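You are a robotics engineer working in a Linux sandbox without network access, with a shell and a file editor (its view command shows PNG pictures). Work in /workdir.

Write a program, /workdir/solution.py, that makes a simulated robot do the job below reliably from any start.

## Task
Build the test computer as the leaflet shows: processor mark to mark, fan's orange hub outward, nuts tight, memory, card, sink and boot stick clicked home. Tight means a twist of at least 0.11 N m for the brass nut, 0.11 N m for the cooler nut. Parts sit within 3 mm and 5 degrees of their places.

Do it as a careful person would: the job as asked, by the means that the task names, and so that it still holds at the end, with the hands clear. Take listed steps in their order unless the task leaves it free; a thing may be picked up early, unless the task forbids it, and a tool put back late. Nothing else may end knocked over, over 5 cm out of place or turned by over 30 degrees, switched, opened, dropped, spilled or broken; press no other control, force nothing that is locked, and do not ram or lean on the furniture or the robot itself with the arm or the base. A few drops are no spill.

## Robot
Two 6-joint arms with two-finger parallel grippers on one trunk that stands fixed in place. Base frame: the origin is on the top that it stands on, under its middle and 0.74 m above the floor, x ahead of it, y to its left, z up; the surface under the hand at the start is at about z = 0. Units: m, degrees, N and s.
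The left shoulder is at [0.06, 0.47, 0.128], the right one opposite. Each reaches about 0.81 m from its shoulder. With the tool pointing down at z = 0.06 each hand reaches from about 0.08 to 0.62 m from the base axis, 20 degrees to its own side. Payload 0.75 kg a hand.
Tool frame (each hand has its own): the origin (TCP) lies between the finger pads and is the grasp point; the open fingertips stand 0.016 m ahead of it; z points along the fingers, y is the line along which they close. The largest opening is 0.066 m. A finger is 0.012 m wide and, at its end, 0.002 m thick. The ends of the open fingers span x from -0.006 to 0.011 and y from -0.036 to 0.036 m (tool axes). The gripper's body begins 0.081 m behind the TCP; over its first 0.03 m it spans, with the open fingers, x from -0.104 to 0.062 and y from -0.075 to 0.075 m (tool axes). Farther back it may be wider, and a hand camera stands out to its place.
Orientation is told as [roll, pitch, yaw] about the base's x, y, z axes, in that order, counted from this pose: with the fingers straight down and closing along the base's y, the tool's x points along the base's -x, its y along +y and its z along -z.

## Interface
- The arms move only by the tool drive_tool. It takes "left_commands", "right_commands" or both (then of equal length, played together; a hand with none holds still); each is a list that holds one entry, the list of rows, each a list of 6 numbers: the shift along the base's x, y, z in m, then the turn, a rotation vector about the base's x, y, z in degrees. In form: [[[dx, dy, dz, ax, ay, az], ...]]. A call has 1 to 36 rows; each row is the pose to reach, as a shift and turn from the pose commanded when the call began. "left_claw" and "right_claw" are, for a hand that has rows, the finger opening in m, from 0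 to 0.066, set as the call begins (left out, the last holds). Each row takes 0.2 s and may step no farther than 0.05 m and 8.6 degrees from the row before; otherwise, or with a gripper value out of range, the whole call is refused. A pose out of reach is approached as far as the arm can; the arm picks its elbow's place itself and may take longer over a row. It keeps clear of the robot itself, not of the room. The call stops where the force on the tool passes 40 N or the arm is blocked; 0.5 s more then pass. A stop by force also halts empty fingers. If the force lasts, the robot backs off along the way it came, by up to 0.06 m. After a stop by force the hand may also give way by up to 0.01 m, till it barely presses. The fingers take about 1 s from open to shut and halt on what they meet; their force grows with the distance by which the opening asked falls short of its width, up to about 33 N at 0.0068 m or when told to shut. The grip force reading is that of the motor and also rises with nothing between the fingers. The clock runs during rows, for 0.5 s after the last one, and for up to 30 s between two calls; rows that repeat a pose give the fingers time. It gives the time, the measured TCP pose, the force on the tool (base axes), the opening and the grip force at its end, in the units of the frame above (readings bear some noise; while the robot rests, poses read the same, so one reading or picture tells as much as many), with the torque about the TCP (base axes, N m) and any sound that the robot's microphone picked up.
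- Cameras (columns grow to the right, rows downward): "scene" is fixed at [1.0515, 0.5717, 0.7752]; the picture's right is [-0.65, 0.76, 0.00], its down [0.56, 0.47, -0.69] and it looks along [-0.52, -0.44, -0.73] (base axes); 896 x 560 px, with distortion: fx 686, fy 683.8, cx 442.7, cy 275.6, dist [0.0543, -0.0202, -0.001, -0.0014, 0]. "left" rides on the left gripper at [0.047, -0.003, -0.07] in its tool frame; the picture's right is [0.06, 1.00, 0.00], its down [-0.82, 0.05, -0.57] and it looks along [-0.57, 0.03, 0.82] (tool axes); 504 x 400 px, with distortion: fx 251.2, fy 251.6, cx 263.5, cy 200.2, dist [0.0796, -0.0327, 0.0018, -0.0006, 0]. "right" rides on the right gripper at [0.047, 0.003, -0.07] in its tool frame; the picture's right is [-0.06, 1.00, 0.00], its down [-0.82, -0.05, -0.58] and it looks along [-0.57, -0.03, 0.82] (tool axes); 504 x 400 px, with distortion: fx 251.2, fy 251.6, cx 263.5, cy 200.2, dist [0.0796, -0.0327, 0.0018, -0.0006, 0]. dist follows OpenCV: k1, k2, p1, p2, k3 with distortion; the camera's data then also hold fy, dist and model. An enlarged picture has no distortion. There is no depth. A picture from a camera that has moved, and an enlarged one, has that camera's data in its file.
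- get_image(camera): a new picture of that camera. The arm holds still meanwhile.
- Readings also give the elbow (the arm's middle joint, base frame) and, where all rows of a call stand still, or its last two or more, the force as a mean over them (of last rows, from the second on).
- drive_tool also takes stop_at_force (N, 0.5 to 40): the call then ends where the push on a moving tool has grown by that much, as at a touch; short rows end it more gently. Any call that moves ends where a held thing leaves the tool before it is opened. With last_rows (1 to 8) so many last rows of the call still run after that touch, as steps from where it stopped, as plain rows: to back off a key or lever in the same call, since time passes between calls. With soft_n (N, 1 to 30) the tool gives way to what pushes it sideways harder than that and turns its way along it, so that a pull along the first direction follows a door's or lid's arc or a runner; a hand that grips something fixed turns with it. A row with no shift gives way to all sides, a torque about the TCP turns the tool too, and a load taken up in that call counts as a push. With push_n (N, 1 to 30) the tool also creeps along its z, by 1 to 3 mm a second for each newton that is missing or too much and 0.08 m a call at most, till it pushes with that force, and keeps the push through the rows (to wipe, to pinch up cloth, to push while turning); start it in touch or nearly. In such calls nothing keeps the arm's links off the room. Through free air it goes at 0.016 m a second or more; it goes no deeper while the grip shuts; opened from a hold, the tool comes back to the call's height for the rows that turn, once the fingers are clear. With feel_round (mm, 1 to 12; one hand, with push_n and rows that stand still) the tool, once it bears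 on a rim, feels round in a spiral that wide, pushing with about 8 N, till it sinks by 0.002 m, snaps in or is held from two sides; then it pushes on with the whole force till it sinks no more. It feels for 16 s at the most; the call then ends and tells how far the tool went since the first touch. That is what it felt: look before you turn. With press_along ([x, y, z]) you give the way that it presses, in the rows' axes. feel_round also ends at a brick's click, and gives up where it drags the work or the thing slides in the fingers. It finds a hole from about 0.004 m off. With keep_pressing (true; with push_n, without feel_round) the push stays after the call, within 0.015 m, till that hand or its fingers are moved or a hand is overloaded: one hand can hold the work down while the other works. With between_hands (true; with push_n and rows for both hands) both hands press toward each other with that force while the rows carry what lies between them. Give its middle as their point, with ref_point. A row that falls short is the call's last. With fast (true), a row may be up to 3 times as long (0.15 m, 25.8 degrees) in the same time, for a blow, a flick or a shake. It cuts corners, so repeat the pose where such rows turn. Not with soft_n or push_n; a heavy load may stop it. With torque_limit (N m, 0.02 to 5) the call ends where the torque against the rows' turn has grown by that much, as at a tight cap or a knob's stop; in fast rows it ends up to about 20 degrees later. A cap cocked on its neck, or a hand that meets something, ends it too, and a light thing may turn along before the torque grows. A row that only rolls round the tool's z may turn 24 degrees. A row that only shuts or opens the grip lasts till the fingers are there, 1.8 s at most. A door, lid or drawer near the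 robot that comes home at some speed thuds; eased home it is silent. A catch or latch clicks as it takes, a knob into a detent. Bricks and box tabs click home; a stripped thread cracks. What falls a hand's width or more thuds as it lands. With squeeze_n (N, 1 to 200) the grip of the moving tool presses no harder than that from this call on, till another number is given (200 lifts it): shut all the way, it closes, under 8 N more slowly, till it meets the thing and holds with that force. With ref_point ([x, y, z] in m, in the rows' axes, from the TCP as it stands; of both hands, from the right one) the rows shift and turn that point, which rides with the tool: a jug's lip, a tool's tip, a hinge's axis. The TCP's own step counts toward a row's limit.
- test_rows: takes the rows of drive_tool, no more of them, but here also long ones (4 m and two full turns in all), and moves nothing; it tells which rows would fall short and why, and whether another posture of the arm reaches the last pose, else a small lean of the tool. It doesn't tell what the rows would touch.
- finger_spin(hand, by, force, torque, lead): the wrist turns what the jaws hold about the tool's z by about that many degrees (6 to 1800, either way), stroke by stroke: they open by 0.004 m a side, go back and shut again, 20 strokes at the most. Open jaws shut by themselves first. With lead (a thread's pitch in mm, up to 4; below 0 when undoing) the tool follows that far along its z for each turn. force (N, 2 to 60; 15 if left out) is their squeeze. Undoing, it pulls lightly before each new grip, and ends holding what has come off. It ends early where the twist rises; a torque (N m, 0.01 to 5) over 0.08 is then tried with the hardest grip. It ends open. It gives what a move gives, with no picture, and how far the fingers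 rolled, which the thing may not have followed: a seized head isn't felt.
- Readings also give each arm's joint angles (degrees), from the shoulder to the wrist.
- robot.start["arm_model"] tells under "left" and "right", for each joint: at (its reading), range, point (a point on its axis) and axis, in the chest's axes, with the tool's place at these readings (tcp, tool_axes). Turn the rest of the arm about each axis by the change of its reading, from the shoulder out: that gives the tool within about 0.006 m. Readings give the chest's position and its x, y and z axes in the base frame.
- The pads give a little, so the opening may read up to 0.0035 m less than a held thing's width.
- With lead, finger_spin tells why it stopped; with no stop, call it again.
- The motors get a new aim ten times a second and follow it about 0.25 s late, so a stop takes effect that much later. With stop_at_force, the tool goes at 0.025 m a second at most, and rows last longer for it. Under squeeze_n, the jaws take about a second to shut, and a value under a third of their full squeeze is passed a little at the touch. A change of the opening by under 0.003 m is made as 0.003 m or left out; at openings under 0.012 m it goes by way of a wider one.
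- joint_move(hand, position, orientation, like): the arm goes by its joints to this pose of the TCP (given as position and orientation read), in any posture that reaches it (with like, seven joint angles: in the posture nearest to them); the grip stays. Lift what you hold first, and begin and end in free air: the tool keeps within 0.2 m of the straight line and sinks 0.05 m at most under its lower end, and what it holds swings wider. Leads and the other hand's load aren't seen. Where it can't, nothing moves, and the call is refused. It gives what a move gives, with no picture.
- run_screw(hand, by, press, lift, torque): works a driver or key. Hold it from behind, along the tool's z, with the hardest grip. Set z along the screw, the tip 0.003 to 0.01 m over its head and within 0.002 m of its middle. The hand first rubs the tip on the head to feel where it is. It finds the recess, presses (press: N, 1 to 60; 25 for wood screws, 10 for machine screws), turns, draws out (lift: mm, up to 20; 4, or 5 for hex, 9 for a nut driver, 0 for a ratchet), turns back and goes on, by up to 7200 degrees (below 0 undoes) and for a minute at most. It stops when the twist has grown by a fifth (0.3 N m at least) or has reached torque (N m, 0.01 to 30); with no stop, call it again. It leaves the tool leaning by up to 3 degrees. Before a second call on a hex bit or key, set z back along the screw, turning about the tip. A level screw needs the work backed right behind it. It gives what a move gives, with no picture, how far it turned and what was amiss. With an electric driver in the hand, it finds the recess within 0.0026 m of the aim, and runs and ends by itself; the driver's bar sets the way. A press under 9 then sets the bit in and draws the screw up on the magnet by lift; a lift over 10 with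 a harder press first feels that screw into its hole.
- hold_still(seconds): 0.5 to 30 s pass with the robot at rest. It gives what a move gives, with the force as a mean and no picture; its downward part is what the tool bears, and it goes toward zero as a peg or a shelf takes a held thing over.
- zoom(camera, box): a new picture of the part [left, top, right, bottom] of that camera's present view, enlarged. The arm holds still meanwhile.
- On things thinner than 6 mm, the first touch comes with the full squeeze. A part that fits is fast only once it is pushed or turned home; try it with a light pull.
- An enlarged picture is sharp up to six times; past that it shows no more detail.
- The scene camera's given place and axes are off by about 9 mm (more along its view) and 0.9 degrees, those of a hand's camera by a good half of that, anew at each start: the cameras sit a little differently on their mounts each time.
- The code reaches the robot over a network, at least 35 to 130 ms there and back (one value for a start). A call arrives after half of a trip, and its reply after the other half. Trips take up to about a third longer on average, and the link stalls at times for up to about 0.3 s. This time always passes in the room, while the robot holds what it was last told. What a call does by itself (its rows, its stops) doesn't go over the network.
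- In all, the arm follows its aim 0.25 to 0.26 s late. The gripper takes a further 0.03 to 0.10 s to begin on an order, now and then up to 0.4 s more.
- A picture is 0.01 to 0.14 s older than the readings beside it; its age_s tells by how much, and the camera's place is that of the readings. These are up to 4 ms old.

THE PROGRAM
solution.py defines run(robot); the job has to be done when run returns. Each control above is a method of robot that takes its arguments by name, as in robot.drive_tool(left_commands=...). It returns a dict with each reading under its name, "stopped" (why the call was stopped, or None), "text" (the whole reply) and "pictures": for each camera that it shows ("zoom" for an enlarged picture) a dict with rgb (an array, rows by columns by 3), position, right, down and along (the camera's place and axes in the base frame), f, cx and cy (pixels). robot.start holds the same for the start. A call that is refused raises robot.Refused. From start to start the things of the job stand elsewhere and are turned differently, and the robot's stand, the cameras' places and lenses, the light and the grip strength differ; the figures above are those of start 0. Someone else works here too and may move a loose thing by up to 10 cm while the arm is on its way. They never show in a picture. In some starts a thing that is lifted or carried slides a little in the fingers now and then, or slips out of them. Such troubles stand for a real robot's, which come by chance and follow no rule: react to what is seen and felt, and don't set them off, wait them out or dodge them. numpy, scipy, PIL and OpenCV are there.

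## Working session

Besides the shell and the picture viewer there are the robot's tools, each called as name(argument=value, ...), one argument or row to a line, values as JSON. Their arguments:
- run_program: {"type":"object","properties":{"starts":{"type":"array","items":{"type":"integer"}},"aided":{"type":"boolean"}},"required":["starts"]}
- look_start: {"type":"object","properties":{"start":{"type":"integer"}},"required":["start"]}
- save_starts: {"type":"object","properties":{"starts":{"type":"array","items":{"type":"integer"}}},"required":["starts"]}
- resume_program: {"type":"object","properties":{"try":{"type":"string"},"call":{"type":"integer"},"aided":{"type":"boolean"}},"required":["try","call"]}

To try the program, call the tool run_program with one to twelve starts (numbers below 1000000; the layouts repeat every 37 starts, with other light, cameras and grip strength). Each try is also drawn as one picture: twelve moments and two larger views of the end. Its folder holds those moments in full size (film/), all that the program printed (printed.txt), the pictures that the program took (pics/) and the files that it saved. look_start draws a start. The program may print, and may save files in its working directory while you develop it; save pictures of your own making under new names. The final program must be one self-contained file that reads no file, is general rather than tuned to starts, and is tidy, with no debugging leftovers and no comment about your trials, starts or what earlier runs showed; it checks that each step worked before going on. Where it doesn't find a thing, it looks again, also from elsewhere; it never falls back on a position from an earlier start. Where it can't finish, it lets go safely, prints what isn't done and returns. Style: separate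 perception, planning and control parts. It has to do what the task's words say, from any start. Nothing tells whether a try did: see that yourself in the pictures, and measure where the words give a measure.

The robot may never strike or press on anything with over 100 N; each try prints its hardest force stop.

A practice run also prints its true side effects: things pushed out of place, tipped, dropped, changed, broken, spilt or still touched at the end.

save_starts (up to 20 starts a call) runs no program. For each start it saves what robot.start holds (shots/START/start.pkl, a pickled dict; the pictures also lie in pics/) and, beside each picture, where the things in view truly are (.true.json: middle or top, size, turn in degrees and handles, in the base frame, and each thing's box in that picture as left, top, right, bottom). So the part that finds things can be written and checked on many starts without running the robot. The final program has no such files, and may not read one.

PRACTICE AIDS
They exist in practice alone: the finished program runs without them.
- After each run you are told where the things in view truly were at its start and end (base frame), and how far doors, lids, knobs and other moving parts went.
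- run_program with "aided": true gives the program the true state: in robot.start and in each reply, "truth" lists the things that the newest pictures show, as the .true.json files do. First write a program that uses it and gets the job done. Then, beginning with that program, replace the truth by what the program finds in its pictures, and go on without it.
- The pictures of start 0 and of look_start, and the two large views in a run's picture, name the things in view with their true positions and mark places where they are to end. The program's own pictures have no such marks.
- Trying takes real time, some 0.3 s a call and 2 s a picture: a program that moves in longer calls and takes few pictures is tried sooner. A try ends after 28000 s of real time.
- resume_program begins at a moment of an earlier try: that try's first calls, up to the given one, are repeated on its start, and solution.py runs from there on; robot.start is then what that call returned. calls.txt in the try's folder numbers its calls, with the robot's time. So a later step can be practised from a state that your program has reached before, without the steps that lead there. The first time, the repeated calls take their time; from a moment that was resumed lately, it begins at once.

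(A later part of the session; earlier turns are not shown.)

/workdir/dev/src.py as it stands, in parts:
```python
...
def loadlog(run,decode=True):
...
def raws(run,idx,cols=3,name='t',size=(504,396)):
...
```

```bash
cd /workdir; awk '/===== 11/,/===== 12/' runs/020_start29/log.txt | sed -e 's/  */ /g' | cut -c1-140 | sed -n '/^.94[3-9]/,/^.967/p' | head -50; for n in 20 21 22 23 24 25 26 27 28 29 30 31; do echo "$n $(awk '/===== 11/,/===== 13/' runs/020_start$n/log.txt | grep -o 'sight \[[01 ]*\]' | sed 's/sight //; s/ //g' | tr '\n' ' ' | cut -c1-150) $(awk '/===== 11/,/===== 13/' runs/020_start$n/log.txt | grep ROUTE | head -1| cut -c30-)"; done
```

```text
[946 1541] #322 right main board: ok s=0.50 n=237 z=0.8 [-0.4 -0.1 -0.5] [ 0. 0. -0.2]
[946 1541] #323 right memory stick: ok s=0.48 n=276 z=1.4 [0.3 0.1 0.6] [ 0.1 -0.7 -0.2]
[947 1541] #324 scene main board: ok s=0.68 n=400 z=0.8 [ 0.2 0.1 -0.1] [0. 0. 0.1]
[947 1541] #325 scene memory stick: ok s=0.80 n=412 z=2.1 [-0.1 -0.3 1. ] [ 0.5 -0.9 0.1]
[947 1541] sight [1 1 1 1] [ 1.3 4.1 22.5 0.7 -1.6 0.8]
[951 1545] #326 right main board: NO s=0.35 n=230 z=1.4 [-0.2 -0.8 -0.1] [-0. -0. -0.1]
[951 1545] #327 right memory stick: ok s=0.70 n=284 z=2.3 [ 0.4 -0.2 1.5] [ 0.1 -1.2 -0.2]
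[952 1545] #328 scene main board: ok s=0.68 n=371 z=0.2 [-0. 0.1 -0. ] [ 0. 0. -0.]
[952 1545] #329 scene memory stick: ok s=0.48 n=412 z=0.9 [ 0.1 0.2 -0.3] [-0.2 0.3 0. ]
[952 1545] sight [0 1 1 1] [ 1.2 -1.7 10. 0.2 -1.2 -0.7]
[954 1548] enter 0 0.36
[955 1549] lower -0.5 2 [0. 0.] 0.0 [-0.2 0.7 -0.6 0. 0.6 0.2] [-1.1 -2.7 2.6]
[956 1550] lower 0.5 1 [-1.2 -0.05] 2 [-0.9 -0.2 0.5 0.1 0.5 -0.3] [10. 6.71 -0.88]
[957 1550] #330 right main board: NO s=0.40 n=246 z=0.5 [-0.2 -0.1 -0.1] [ 0. -0. -0.]
[957 1550] #331 right memory stick: ok s=0.61 n=293 z=2.7 [0.1 0.1 2.9] [-0. -3.7 0.1]
[958 1550] #332 scene main board: ok s=0.66 n=382 z=0.2 [-0. -0. -0.] [ 0. 0. -0.]
[958 1550] #333 scene memory stick: ok s=0.77 n=421 z=3.0 [ 1. 0. -3.1] [0.2 3.9 0.1]
[958 1550] sight [0 1 1 1] [ 0. -0.1 6.7 0.4 -2.3 -0.3]
[959 1553] lower 0.5 1 [-1.2 -0.05] 1.5 [ 0.1 0.8 3.5 0.3 -0. 0.5] [-2.21 -4.3 5.19]
[960 1554] lower 0.5 1 [-1.2 -0.05] 1.5 [ 0.1 0.3 3.6 0.4 -0.1 0. ] [-0.5 -4.4 3.7]
[961 1555] lower 0.0 2 [-1.2 -0.05] 1.5 [ 0.1 0.3 4.7 0.8 -1. 0. ] [-2.11 -3.7 6.29]
[962 1556] lower 0.0 2 [-1.2 -0.05] 1.5 [-0. 0.4 4.6 0.2 -0.6 -0.1] [-5.3 -6.41 4.49]
[963 1556] #334 right main board: NO s=0.43 n=243 z=0.5 [ 0.1 -0.1 -0.2] [ 0. -0.1 0. ]
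[963 1556] #335 right memory stick: ok s=0.60 n=291 z=2.0 [0.1 0.1 2.3] [-0. -2.4 0. ]
[964 1556] #336 scene main board: ok s=0.65 n=389 z=0.2 [ 0. 0. -0.] [ 0. 0. -0.]
[964 1556] #337 scene memory stick: ok s=0.70 n=417 z=1.7 [ 0.6 0.3 -1.5] [0. 1.9 0. ]
[964 1556] sight [0 1 1 1] [ 1.1 0.7 6.4 0.3 -0.4 -0.1]
[964 1556] STUCK [ 1.1 0.7 6.4 0.3 -0.4 -0.1]
[966 1559] #338 right main board: NO s=0.40 n=244 z=0.8 [ 0.5 0.3 -0. ] [ 0. -0. 0.]
[966 1559] #339 right memory stick: ok s=0.74 n=290 z=0.7 [0.5 0.1 2.7] [ 0.2 -1.6 0.1]
[967 1559] #340 scene main board: ok s=0.64 n=379 z=0.1 [-0. 0. -0.] [0. 0. 0.]
20 [1111] [1111] [1111] [1111] [1111] [1111] [1111] [1111]   [('l', 2, 15), ('l', 1, 35), ('r', 1, 35), ('r', 4, 30)] True
21 [1110] [1111] [1111] [1111] [1111] [1110] [1111] [1111] [1111] [1111] [1111] [1111] [1111] [1111]   [('l', 4, 8), ('l', 2, 45), ('r', 2, 45), ('r', 3, 15)] True
22 [1111] [1111] [1111] [1111] [1111] [1111] [1111] [1111]   [('l', 4, 8), ('l', 2, 45), ('r', 2, 45), ('r', 4, 15)] True
23 [0111] [0111] [0111] [0111] [0111] [0111] [0111] [0111] [0111] [0111] [0111] [0111] [0111] [0111] [0111] [0111] [0111] [0111] [0111] [0111] [0111] [01  [('l', 4, 8), ('l', 1, 31), ('r', 1, 31), ('r', 3, 22)] True
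24 [1111] [1111] [1111] [1111] [1111] [1110] [1111] [1111]   [('l', 4, 8), ('l', 2, 45), ('r', 2, 45), ('r', 3, 15)] True
25 [1111] [1111] [1111] [1111] [1111] [1111] [1111] [1111]   [('l', 2, 15), ('l', 1, 35), ('r', 1, 35), ('r', 4, 30)] True
26 [1111] [1111] [1111] [1111] [1111] [1111] [1111] [1111]   [('l', 4, 7), ('l', 2, 45), ('r', 2, 45), ('r', 3, 15)] True
27 [1110] [1110] [1111] [0111] [1111] [1111]   [('l', 10, 60), ('l', 1, 58), ('r', 1, 58), ('r', 3, 8)] True
28 [1111] [1111] [0101] [1101] [1101] [1101] [1101] [1111]   [('l', 2, 15), ('l', 1, 35), ('r', 1, 35), ('r', 4, 30)] True
29 [1111] [0111] [0111] [0111] [0111] [0111] [0111] [1111] [0110] [0111] [0111] [1111] [0111] [0111] [0111] [0111] [0111] [1111] [0111] [0111] [1111] [01  [('l', 3, 8), ('l', 2, 49), ('r', 2, 49), ('r', 6, 23)] True
30 [1111] [1111] [1111] [1111] [1111] [0111] [0111] [0111]   [('l', 3, 8), ('l', 2, 45), ('r', 2, 45), ('r', 4, 15)] True
31 [1111] [1111] [1111] [1111] [1111] [1111] [1111] [1111] [1111] [1111] [1111]   [('l', 4, 8), ('l', 2, 45), ('r', 2, 45), ('r', 4, 15)] True
```

```bash
cd /workdir; awk '/===== 2 /,/===== 3 /' runs/020_start31/log.txt | grep -v '#' | sed -e 's/  */ /g' | cut -c1-130 | grep -v -E "guess|lower" | head -130
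```

```text
[177 266] ===== 2 brass nut on the board
[177 266] ROUTE brass nut [('l', 2, 23), ('l', 3, 23)] False
[180 281] crept 1.33
brass nut on the board: the brass nut isn't where it was
[184 281] TROUBLE Missing("the brass nut isn't where it was") 
[194 304] locate brass nut 13 0.86 2.3 3 [ 151.4 312.1 19.7 -179.8 -6.7 0.7]
[194 304] ROUTE brass nut [('l', 4, 15), ('l', 1, 64), ('r', 1, 64), ('r', 7, 53)] True
[196 315] crept 0.65
[202 321] at grasp 1.78 False [-1.26 0.42 -1.16] [-5.5 1.41 -1.3 ]
[203 322] grip brass nut 14.5 15.7 33.1
[205 323] taken [ 1.6 0.4 -3.7] 14.5 [-1.2 0.1 1.5 0.1 0.2 -0. ]
[212 341] meet 0.87 33.9 [-2.5 -0.39 -1.9 ] [ 7.29 -5.02 0.89]
[213 341] crept 1.43
[217 344] meet 2.61 33.9 [0.5 0.8 0.1] [ 7.29 -5.02 0.89]
[221 345] crept 1.6
[223 347] meet 0.73 33.9 [-3.81 -5.49 -2.21] [ 7.29 -5.02 0.89]
[225 348] meet 0.72 33.9 [-4.71 -5.59 -2.31] [ 7.29 -5.02 0.89]
[226 349] grip brass nut 14.7 15.7 33.3
[229 352] passed [ 0.1 0.2 -1. -0.2 -0.1 0.3]
[233 364] sight [1 1 1 1] [ 0.5 0.7 23.1 0.8 -0.4 -0.3]
[237 368] sight [1 1 1 1] [-1.1 -0.7 9.2 0.4 -0.2 -0.4]
[238 370] enter 0 0.55
[245 375] REVIEW brass nut [np.True_, np.True_] True 4.2 -0.07 [ 0.1 -0.6 -0.1 -0.2 -0. -1.2]
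[245 375] STROKE left 112.5 22.5
[254 393] at grasp 0.69 True [ 0.47 -0.48 0.59] [-4.89 6.11 4.61]
[255 396] stroke 3.98 0.1 [-10.38 7.33 -0.99] 14.5
[257 402] stroke 3.76 0.09 [-9.68 6.62 0.81] 14.5
[259 408] stroke 3.55 0.1 [-9.09 4.92 0.21] 14.7
[261 414] stroke 3.33 0.11 [-9.29 5.52 0.11] 14.7
[263 420] stroke 3.11 0.07 [-9.79 6.22 0.11] 14.5
[265 426] stroke 2.89 0.09 [-8.79 5.32 0.31] 14.5
[268 429] NUT 2.89 [ -1.7 -1.2 -1.8 -0.2 -0.6 -111. ]
[269 434] stroke 2.67 0.05 [-9.89 6.32 0.51] 14.5
[271 440] stroke 2.45 0.07 [-8.58 6.52 1.21] 14.7
[273 446] stroke 2.23 0.05 [-10.28 6.82 0.41] 14.7
[275 452] stroke 2.01 0.1 [-9.29 4.72 0.51] 14.7
[277 458] stroke 1.8 0.06 [-9.48 6.62 -0.49] 14.7
[279 464] stroke 1.58 0.09 [-9.59 5.32 0.61] 14.7
[282 468] NUT 1.58 [ -1.1 -0.5 -2.3 1.1 0.7 -116. ]
[283 472] stroke 1.36 0.06 [-8.79 5.12 0.21] 14.5
[285 478] stroke 1.14 0.07 [-9.78 7.42 1.01] 14.5
[287 484] stroke 0.92 0.08 [-10.38 7.02 0.31] 14.5
[289 491] stroke 0.7 0.06 [-8.09 6.22 -0.39] 14.5
[291 497] stroke 0.48 0.1 [-9.98 6.52 0.91] 14.5
[293 503] stroke 0.26 0.11 [-10.28 7.12 0.31] 14.7
[295 506] crept 0.7
[296 506] NUT 0.26 [ -1.3 -0.6 -2.5 0.7 0.4 -108.1]
[297 512] stroke 0.05 0.13 [-9.98 6.62 0.51] 14.5
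[299 518] stroke -0.17 0.08 [-8.99 5.82 -0.19] 14.7
[301 525] stroke -0.39 0.08 [-9.59 6.42 0.21] 14.7
[303 531] stroke -0.61 0.12 [-9.29 4.92 0.21] 14.7
[305 537] stroke -0.83 0.08 [-9.39 5.52 0.71] 14.7
[307 544] stroke -1.05 0.15 [-10.69 6.32 0.01] 14.7
[309 547] crept 0.77
[310 547] NUT -1.05 [ -1.5 -0.9 -2.5 0.5 -0.4 -111.9]
[311 552] stroke -1.27 0.11 [-8.79 5.62 1.01] 14.7
[313 559] stroke -1.49 0.08 [-10.88 7.32 0.21] 14.7
[315 565] stroke -1.7 0.1 [-10.58 7.32 0.11] 14.5
[317 572] stroke -1.92 0.13 [-9.09 6.02 0.21] 14.5
[319 578] stroke -2.14 0.09 [-9.99 5.92 0.31] 14.5
[321 584] stroke -2.36 0.08 [-11.38 6.93 -0.09] 14.5
[324 588] NUT -2.36 [ -1.8 -1.1 -2.4 0.4 -0.6 -110.6]
[326 592] TWIST False 0.09 23.7 [ 0.02 -0.01 0.01 0.04 0. -0.01]
[328 592] REVIEW brass nut [np.True_, False] True 0.0 -2.59 [-1.3 -0.7 -2.6 0.6 0.4 -0.1]
[328 592] STROKE left 105.0 22.57
[338 604] at grasp 1.98 True [0.13 0.35 0.65] [-4.99 5.21 3.41]
[339 607] stroke -0.2 0.06 [-10.88 7.43 -0.69] 14.5
[341 613] stroke -0.41 0.09 [-10.08 6.92 0.31] 14.7
[343 619] stroke -0.61 0.11 [-9.98 7.42 -0.69] 14.5
[345 625] stroke -0.81 0.11 [-11.68 7.13 -0.49] 14.7
[347 630] stroke -1.02 0.11 [-10.28 6.72 0.81] 14.5
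[349 636] stroke -1.22 0.03 [-4.39 3.81 0.11] 14.7
[352 639] NUT -1.22 [ -0.5 0.1 -2.6 1.3 0.5 -124.9]
[353 645] stroke -1.43 0.09 [-10.69 6.12 1.21] 14.5
[355 650] stroke -1.63 0.09 [-6.09 4.91 1.31] 14.7
[357 656] stroke -1.84 0.07 [-10.09 6.32 0.71] 14.5
[359 662] stroke -2.04 0.12 [-10.79 6.13 -0.59] 14.7
[361 668] stroke -2.24 0.09 [-10.88 6.92 0.21] 14.5
[363 674] stroke -2.45 0.08 [-11.18 7.02 0.11] 14.7
[366 677] NUT -2.45 [ -0.9 -0.4 -2.5 0.9 -0.3 -116.1]
[368 681] TWIST False 0.09 23.7 [ 0. 0. -0.02 0.03 0. -0.01]
[370 681] REVIEW brass nut [np.True_, np.True_] True 0.0 -3.17 [-0.4 -0.2 -3.2 0.2 0. 2.1]
[370 681] ===== 3 coin cell
```

```bash
cd /workdir; sed -n '/^.175 /,/^.196 /p' runs/020_start31/log.txt | sed -e 's/  */ /g' | cut -c1-150 | head -60; grep SURVEY runs/020_start31/log.txt | cut -c1-300; grep -n "def nut" -A8 src/b_models.py; cat > /tmp/v.py <<'EOF'
from src import *
raws('020_start31',[181,182,183,184,189,191,194,205,244],3)
EOF
./py /tmp/v.py
```

```text
[175 266] TWIST True 0.11 23.7 [-0.01 -0.02 -0.05 0.02 0.12 0.09]
[176 266] #81 right main board: ok s=0.74 n=325 z=0.9 [-0. -0.3 0.3] [ 0. -0. -0.2]
[176 266] #82 right frame: ok s=0.95 n=363 z=1.8 [-0.6 0.1 -0.1] [ 0.1 -0. 0.1]
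[176 266] #83 right brass nut: ok s=0.80 n=151 z=1.0 [ 0.4 -0.2 -0.7] [-0.2 -0.1 -1.4]
[177 266] #84 scene main board: ok s=0.76 n=744 z=0.8 [-0.3 -0. -0.1] [0. 0. 0.1]
[177 266] #85 scene frame: ok s=0.77 n=353 z=1.1 [ 0.4 -0. -0. ] [ 0. -0. 0.]
[177 266] #86 scene brass nut: NO s=0.00 n=0 z=0.0 [0. 0. 0.] [0. 0. 0.]
[177 266] REVIEW brass nut [np.True_, False] True 0.0 -0.69 [ 0.4 -0.3 -0.7 -0.3 -0.1 -1.4]
[177 266] ===== 2 brass nut on the board
[177 266] ROUTE brass nut [('l', 2, 23), ('l', 3, 23)] False
[180 281] crept 1.33
[181 281] #87 left trays: ok s=0.88 n=471 z=1.6 [ 0.2 -0. -1.1] [-0.1 -0.2 0. ]
[181 281] #88 left brass nut: NO s=0.14 n=116 z=1.0 [ 0.6 0.1 -0.4] [-0. 0.1 0. ]
[182 281] #89 left trays: ok s=0.89 n=470 z=2.0 [-0. 0. -0.7] [-0. 0. 0.]
[182 281] #90 left brass nut: NO s=0.29 n=86 z=4.0 [ 0.5 13. 0.7] [-4.3 -0.1 0.4]
[183 281] #91 scene trays: ok s=0.64 n=371 z=3.1 [0.3 0. 0.1] [ 0. 0. -0.]
[183 281] #92 scene brass nut: NO s=0.02 n=99 z=0.2 [ 0.1 -0.1 -0. ] [-0. -0. -0.]
[184 281] #93 scene trays: ok s=0.76 n=366 z=2.0 [0.1 0.1 0. ] [0. 0. 0.]
[184 281] #94 scene brass nut: NO s=0.06 n=89 z=1.0 [-2.1 -2.3 0.1] [ 0.3 -0.3 -0.3]
brass nut on the board: the brass nut isn't where it was
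[184 281] TROUBLE Missing("the brass nut isn't where it was") 
[186 284] #95 scene frame: ok s=0.68 n=560 z=0.3 [-0.5 -0.2 -0. ] [0. 0. 0.1]
[188 291] #96 scene trays: ok s=0.68 n=497 z=0.7 [-0. -0. -0.] [-0. -0. 0.]
[188 291] guess brass nut [150. 307. 12.] 0.79 10 1.34 1.34
[188 291] guess brass nut [163. 310. 12.] 0.67 13 1.44 1.44
[188 291] guess brass nut [152. 302. 11.] 0.49 10 1.45 1.45
[188 291] guess brass nut [148. 313. 11.] 0.52 22 1.45 1.45
[188 291] guess brass nut [160. 305. 12.] 0.57 10 1.51 1.51
[188 291] guess brass nut [151. 313. 17.] 0.96 20 1.3 1.3
[188 291] guess brass nut [151. 316. 11.] 0.56 19 1.32 1.32
[188 291] guess brass nut [151. 311. 5.] 0.93 31 1.27 1.27
[188 291] guess brass nut [ 98. 289. 32.] 0.68 19 0.61 0.61
[189 291] #97 scene brass nut: ok s=0.78 n=76 z=0.9 [0.2 0.2 0. ] [0.6 2.1 2.6]
[190 291] #98 scene trays: ok s=0.68 n=556 z=0.8 [-0. 0. -0.] [-0. 0. 0.]
[190 291] #99 scene frame: NO s=0.00 n=0 z=0.0 [0. 0. 0.] [0. 0. 0.]
[192 300] #100 left trays: ok s=0.84 n=580 z=1.3 [0. 1. 0.5] [ 0.3 -0. 0.1]
[192 300] #101 left frame: NO s=0.00 n=0 z=0.0 [0. 0. 0.] [0. 0. 0.]
[194 304] #102 left trays: ok s=0.93 n=527 z=1.2 [-0.4 -0.7 -0.7] [-0.1 0.2 -0.1]
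[194 304] #103 left frame: NO s=0.00 n=0 z=0.0 [0. 0. 0.] [0. 0. 0.]
[194 304] locate brass nut 13 0.86 2.3 3 [ 151.4 312.1 19.7 -179.8 -6.7 0.7]
[194 304] ROUTE brass nut [('l', 4, 15), ('l', 1, 64), ('r', 1, 64), ('r', 7, 53)] True
[196 315] crept 0.65
[35 51] SURVEY [('brass nut', array([148.9, 319.6,   4.1,   0. ,   0. ,   2. ])), ('brass nut', array([146.6, 258.2,   3.2,   0. ,  -0. ,   4.6])), ('brass nut', array([-62.5, 283.1,   3.9,   0.1,   0.1,   2.2])), ('cooler nut', array([146.3, 369.8,   3.8,   0.1,   0.1,  -3.8])), ('cooler nut', arra
115:def nut(colour):
116-    return Shape([rod((0, 0), 7.87, (2.9, 12.9), colour, sides=24), rod((0, 0), 4.5, (0, 2.9), colour, exact=False),
117-                  spot(0, 0, 2.1, 12.9, tuple(0.35 * np.array(colour)))])
118-
119-
120-def coin():
121-    return Shape([rod((0, 10), 10, (-1.6, 1.6), STEEL, axis=0, sides=32)])
122-
123-
```

View /workdir/pics/t.png

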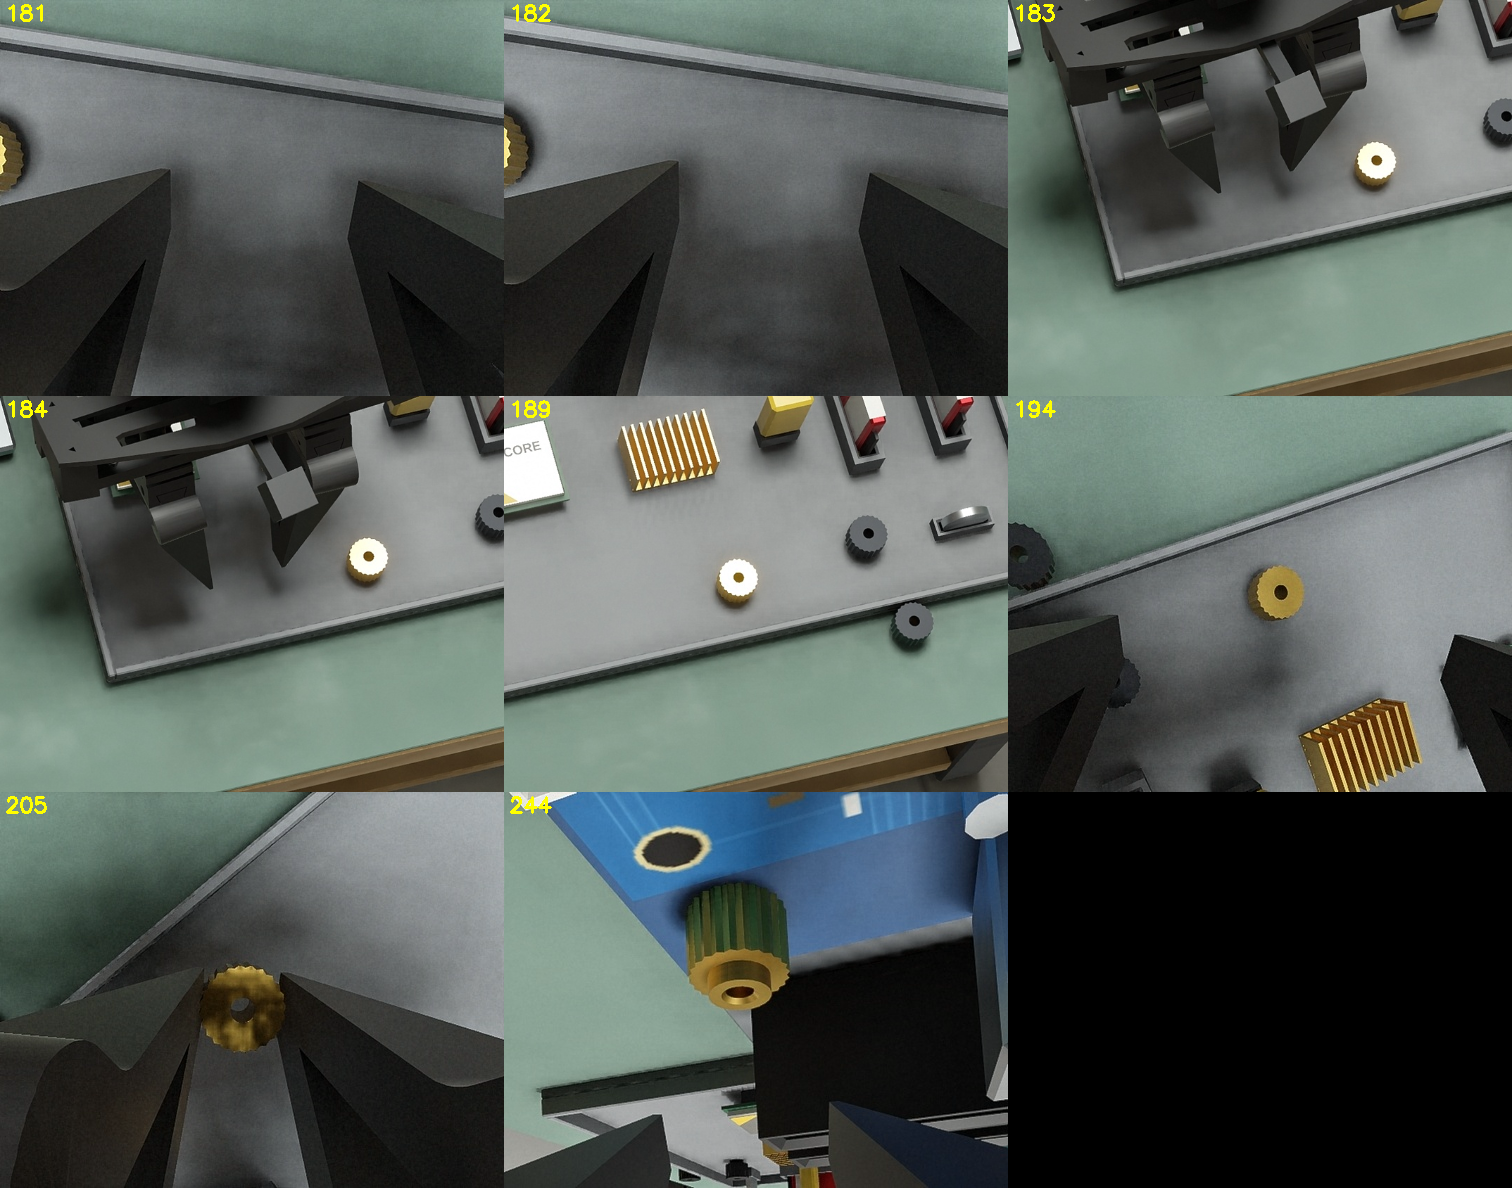

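```bash
cd /workdir; echo; grep -l "left the tool\|Dropped" runs/01[4-9]*/log.txt runs/020*/log.txt | while read f; do echo "$(dirname $f | cut -d/ -f2): $(awk '/=====/{s=$4" "$5" "$6} /DROP /{printf "(sab)"} /ROUTE|taken|passed|meet|sight/{l=$3} /TROUBLE (Dropped|Trouble..it came)/{printf "[%s | after %s | t=%s ", s, l, $2}' $f)"; done
```

```text
014_start111: [3 coin cell | after ROUTE | t=115] [10 fan  | after taken | t=488] 
014_start114: [10 fan  | after ROUTE | t=582] 
015_start40: (sab)[3 coin cell | after taken | t=133] 
015_start41: (sab)[10 fan  | after taken | t=195] 
015_start42: (sab)[10 fan  | after taken | t=252] [10 fan  | after taken | t=332] 
015_start43: (sab)[16 slim drive | after taken | t=89] 
015_start44: (sab)[11 memory stick | after taken | t=126] 
015_start45: (sab)[15 boot stick | after taken | t=140] (sab)[4 chipset sink | after taken | t=239] 
015_start46: (sab)[5 processor  | after taken | t=136] 
015_start47: (sab)[7 tower cooler | after taken | t=83] 
015_start48: (sab)[0 main board | after taken | t=90] (sab)[13 video card | after taken | t=186] 
015_start49: [6 contact frame | after taken | t=545] 
016_start148: [5 processor  | after taken | t=861] [7 tower cooler | after ROUTE | t=1110] 
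016_start151: [0 main board | after taken | t=107] 
016_start153: 
016_start154: [10 fan  | after ROUTE | t=1766] 
016_start162: [8 cooler nut | after taken | t=1123] 
017_start185: [0 main board | after taken | t=92] 
017_start188: (sab)[0 main board | after taken | t=100] 
017_start191: [10 fan  | after ROUTE | t=264] 
017_start194: (sab)[11 memory stick | after taken | t=138] (sab)[16 slim drive | after taken | t=288] (sab)[15 boot stick | after taken | t=416] 
017_start195: (sab)[0 main board | after taken | t=82] (sab)[13 video card | after taken | t=183] (sab)[10 fan  | after taken | t=451] 
017_start199: [9 cooler nut | after ROUTE | t=531] [9 cooler nut | after ROUTE | t=596] [9 cooler nut | after ROUTE | t=646] [9 cooler nut | after ROUTE | t=705] [9 cooler nut | after ROUTE | t=763] [9 cooler nut | after taken | t=826] 
017_start202: 
017_start203: 
017_start236: [8 cooler nut | after ROUTE | t=244] [8 cooler nut | after ROUTE | t=286] [8 cooler nut | after ROUTE | t=340] [8 cooler nut | after ROUTE | t=387] [8 cooler nut | after ROUTE | t=441] [8 cooler nut | after ROUTE | t=499] [8 cooler nut | after ROUTE | t=554] [8 cooler nut | after ROUTE | t=613] 
018_start226: [0 main board | after taken | t=96] 
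018_start227: [16 slim drive | after ROUTE | t=238] 
018_start273: 
018_start310: 
019_start259: [11 memory stick | after ROUTE | t=145] 
020_start23: [0 main board | after taken | t=92] [7 tower cooler | after taken | t=843] 
020_start30: [0 main board | after taken | t=88] [10 fan  | after taken | t=1278] 
```

```bash
cd /workdir; grep -n "^def plan_tipping" -B62 -A48 src/g_planning.py
```

```text
453-
454-
455-def plan_drag(world):
456-    """How to pull the frame a little nearer to the arms by a standoff: a stance and the move, or None."""
457-    x, y = carry(inverse(world.stand.pose), world.frame.pose[:3, 3])[:2]
458-    if x < 0.43:
459-        return None
460-    obstacles = world.obstacles([world.frame]) + [(Shape(world.frame.shape.solids[1:3]), world.frame.pose)]
461-    for index in (0, 1) if y > 0.015 else (1, 0):
462-        standoff, move = np.array(STANDOFFS[index]) * MM, PULLS[index] * min((x - 0.41) / 0.033, 1)
463-        tools = [pose(axes, np.r_[standoff, 0.0205] - axes @ PAD) for axes in hand_axes(np.arange(-40, 41, 10))]
464-        with suppress(Trouble):
465-            return stance_at(world, tools, 8.5 * MM, world.frame.pose, [raised(0), partial(np.dot, shift(move))],
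466-                             obstacles, 2 * TAKING), move
467-    return None
468-
469-
470-@dataclass
471-class Swing:
472-    """A way to turn a part that lies flat about one of its edges: the tool's poses, and the part's before and after."""
473-    arm: Arm
474-    tools: np.ndarray
475-    before: np.ndarray
476-    after: np.ndarray
477-    cost: float
478-
479-
480-def lies_flat(part):
481-    """Whether a part that is too broad for the fingers lies on its broad side."""
482-    return part.kind in (FAN, CARD, DRIVE) and abs(part.pose[2, (part.shape.high - part.shape.low).argmin()]) > 0.8
483-
484-
485-def best_swing(world, part, swings, opening):
486-    """Of some swings, the one that is easiest for its arm and leaves the hand the most room."""
487-    obstacles, best = world.obstacles([part]), None
488-    for swing in swings:
489-        smooth = np.abs(np.diff(swing.arm.joints_for(swing.tools)[0], axis=0)).max() < 30 * DEG
490-        swing.cost += posture_cost(swing.arm, swing.tools).max() if smooth else np.inf
491-    for swing in sorted(swings, key=lambda swing: swing.cost):
492-        if swing.cost >= (best.cost if best else 60):
493-            break
494-        swing.cost += max(hand_cost(tool, opening, obstacles) + link_cost(swing.arm, tool, obstacles) for tool in swing.tools[::3])
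495-        swing.cost += hand_cost(swing.tools[0], opening, [part.body])
496-        best = swing if swing.cost < (best.cost if best else 60) else best
497-    if best is None:
498-        raise Trouble(f"no room to raise the {part.name}")
499-    return best
500-
501-
502-def plan_rearing(world, card):
503-    """Lift the card by the tab of its bracket until it stands on its far end. At first the pads slip round on the tab."""
504-    place, swings = card.pose, []
505-    spin, angles = unit(np.cross(place[:3, 1], Z)), np.linspace(0, np.arccos(place[2, 1]), 13)
506-    hinge = min(carry(place, np.array([[0, -80, 58], [30, -80, 58]]) * MM), key=lambda corner: corner[2])
507-    places = [turn_about(spin * angle, hinge) @ place for angle in angles]
508-    for arm, (grasp, _), slip in product(world.arms.values(), CARD_TAB.tools(-X * np.sign(place[2, 0])), (35, 50, 65)):
509-        tools = [turn_about(-spin * min(angle, slip * DEG), carry(each @ grasp, PAD)) @ each @ grasp
510-                 for angle, each in zip(angles, places)]
511-        swings.append(Swing(arm, np.array(tools), place, places[-1], slip / 20 + max(lean_cost(np.array(tools))) / 2))
512-    return best_swing(world, card, swings, NARROWEST)
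513-
514-
515:def plan_tipping(world, part):
516-    """Push a slab's narrow face forward and up with the shut fingertips until the slab stands on the opposite one."""
517-    place, half, swings = part.pose, (part.shape.high - part.shape.low) / 2, []
518-    thin, loose = half.argmin(), world.obstacles([part, world.table])
519-    up, relief = place[:3, thin] * np.sign(place[2, thin]), Relief(world.bodies([part]), BENCH_LOW, BENCH_HIGH)
520-    for axis, sign in product({0, 1, 2} - {thin}, (1, -1)):
521-        ahead = sign * place[:3, axis]
522-        hinge, touch = part.middle + ahead * half[axis] - up * half[thin], part.middle - ahead * half[axis] + 0.35 * up * half[thin]
523-        level, angles = unit(ahead * [1, 1, 0]), np.linspace(0, np.arccos(-ahead[2]), 16)
524-        moves = [shift(level * 8 * MM * min(angle / (25 * DEG), 1)) @ turn_about(np.cross(up, ahead) * angle, hinge) for angle in angles]
525-        tips = [touch - 6 * MM * level] + [carry(move, touch + 2 * MM * ahead) for move in moves]
526-        after = moves[-1] @ place
527-        foot = carry(after, part.shape.skin)
528-        ground = relief.under(foot[foot[:, 2] < foot[:, 2].min() + 2 * MM] + 4 * MM * np.array([[level], [-level]]))
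529-        cost = 40 * half[axis] + 6 * (np.ptp(ground) > 2 * MM) + 3 * angles[-1]
530-        cost += 30 * ((foot[:, :2] < BENCH_LOW) | (foot[:, :2] > BENCH_HIGH)).any()
531-        cost += 20 * any(gap(carry(move @ place, part.shape.skin), loose, 4 * MM) < 4 * MM for move in moves[5::5])
532-        for arm, lean, roll in product(world.arms.values(), (25, 35, 45, 55), range(0, 360, 90)):
533-            along = rot(np.cross(level, Z) * lean * DEG) @ -Z
534-            across = rot(along * roll * DEG) @ np.cross(level, Z)
535-            axes = np.c_[np.cross(across, along), across, along]
536-            tools = [pose(axes, tip - axes @ TIP[(TIP @ axes.T @ level).argmax()] if roll % 180 == 0 else tip - axes @ TIP.mean(axis=0))
537-                     for tip in tips]
538-            swings.append(Swing(arm, np.array(tools), place, after, cost + abs(lean - 45) / 10 + 2 * (roll % 180 == 0)))
539-    return best_swing(world, part, swings, 0)
540-
541-
542-def plan_wiggle(world, arm, nut):
543-    """Tool poses that twist and rock a gripped nut off a thin wall, on which it may be wedged."""
544-    tool, foot, obstacles = arm.tool.pose, nut.pose[:3, 3], world.obstacles([nut, world.table])
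545-
546-    def cost(turn):
547-        turned = raised(3 * MM)(turn_about(turn, foot) @ tool)
548-        return posture_cost(arm, turned) + hand_cost(turned, arm.opening, obstacles) - 9 * np.linalg.norm(turn)
549-
550-    turns = [min((axis * sign * angle * DEG for angle in (35, 20, 10)), key=cost)
551-             for axis, sign in product((tool[:3, 2], tool[:3, 0], tool[:3, 1]), (1, -1))]
552-    return np.array([raised(1.5 * MM * (index + 1))(turn_about(turn, foot) @ tool) for index, turn in enumerate(turns + [0 * Z])])
553-
554-
555-def plan_pick(world, part):
556-    """A stance for taking a part up at all."""
557-    obstacles = world.obstacles([part])
558-    return best_stance(take for grasps in (part.kind.grasps, part.kind.lying_grasps(part.pose)) if grasps
559-                       for take in takings(world, part, grasps, obstacles))
560-
561-
562-def plan_aside(world, part):
563-    """A stance for leaving a held part in its holder, or else on a free spot of the table, as upright as may be."""
```

```bash
cd /workdir; sed -n '/^.78[7-9] /,/^.812 /p' runs/020_start30/log.txt | grep -v guess | sed -e 's/  */ /g' | cut -c1-150 | head -40; cat > /tmp/v.py <<'EOF'
from src import *
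L=loadlog('020_start30',False)
idx=[i for i in range(796,812) if L[i][0]=='zoom']; print(idx)
raws(L,idx[:9],3)
EOF
./py /tmp/v.py
```

```text
[787 1259] crept 0.82
[787 1259] #291 right main board: ok s=0.59 n=257 z=1.4 [-1.1 -0.3 -0.5] [ 0.1 0.1 -0.2]
[787 1259] #292 right cooler nut: ok s=0.66 n=150 z=1.5 [ 1.7 -0.1 0.3] [ 0. 0.1 -0.6]
[788 1259] #293 scene main board: ok s=0.65 n=352 z=1.0 [ 0.1 -0.1 0.1] [-0.1 -0. -0. ]
[788 1259] #294 scene cooler nut: NO s=0.00 n=0 z=0.0 [0. 0. 0.] [0. 0. 0.]
[788 1259] REVIEW cooler nut [np.True_, False] True 0.0 0.3 [ 1.7 -0.1 0.3 0. 0.1 -0.6]
[788 1259] ===== 10 fan
[789 1259] #295 scene fan: ok s=0.83 n=531 z=0.2 [-0.1 -0. -0. ] [ 0. -0. 0.]
[789 1259] twins fan scene [ 337. -337.] 337
[789 1259] ROUTE fan [('l', 1, 7), ('l', 2, 8), ('r', 3, 22), ('r', 3, 23)] False
[792 1268] #296 left trays: ok s=0.69 n=180 z=0.3 [ 0.1 -0.1 -0. ] [-0. 0. 0.]
[792 1268] #297 left fan: ok s=0.94 n=246 z=1.5 [-0.4 -0.8 0.2] [ 0.2 0. -0.2]
[796 1272] at grasp 0.49 False [-0.2 0.28 -0.32] [ 2.6 -2.59 -2.21]
[797 1273] grip fan 24.1 25.0 32.9
[799 1274] #298 left fan: ok s=0.87 n=287 z=0.8 [-0.2 -0. 0.6] [0. 0.3 0. ]
[799 1274] taken [ 0.19 0.1 -4.2 ] 24.1 [ 0. 0. -0.1 -0. -0. -0. ]
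[799 1274] travel left 17 5.34
[800 1278] STOPPED stopped in row 13 (left hand): the held thing left the tool; the commanded pose is now the measured one
[800 1278] TEXT heard: thud | stopped in row 13 (left hand): the held thing left the tool; the commanded pose is now the measured one
fan: it slipped out of the left hand
[800 1278] TROUBLE Dropped('it slipped out of the left hand') 
[801 1278] #299 scene frame: ok s=0.62 n=408 z=0.4 [ 0.1 -0.4 0.1] [-0. -0. -0.1]
[804 1283] #300 scene trays: ok s=0.69 n=477 z=0.9 [-0. -0.1 -0. ] [0. 0. 0.]
[805 1283] #301 scene fan: ok s=0.84 n=595 z=0.2 [-0.4 -0. -0.6] [-0.1 0. 0.1]
[806 1283] #302 scene trays: ok s=0.65 n=597 z=3.7 [0.1 0.2 0. ] [ 0. -0. -0.]
[806 1283] #303 scene frame: ok s=0.58 n=541 z=0.8 [-0.4 0.2 0. ] [-0. -0. 0.1]
[808 1294] #304 left trays: ok s=0.65 n=407 z=0.5 [-0.2 -0.2 -0.1] [ 0. -0. 0.]
[808 1294] #305 left frame: ok s=0.57 n=518 z=2.7 [1. 0.8 1.2] [-0.1 0. -0.1]
[810 1297] #306 left trays: ok s=0.67 n=466 z=1.0 [-0.4 0.4 0.5] [0. 0. 0.]
[810 1297] #307 left frame: ok s=0.60 n=483 z=1.2 [ 0.5 -0. 0.1] [ 0. 0. -0.2]
[810 1297] locate fan 13 0.85 0.73 3 [-64.8 187.8 23.9 88.8 -16.8 -16.7]
fan: no room to raise the fan
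[810 1297] TROUBLE Trouble('no room to raise the fan') 
[812 1328] #308 scene frame: ok s=0.62 n=402 z=0.5 [-0.3 -0.4 0. ] [-0. -0. 0.3]
[799, 801, 804, 805, 806, 808, 810]
```

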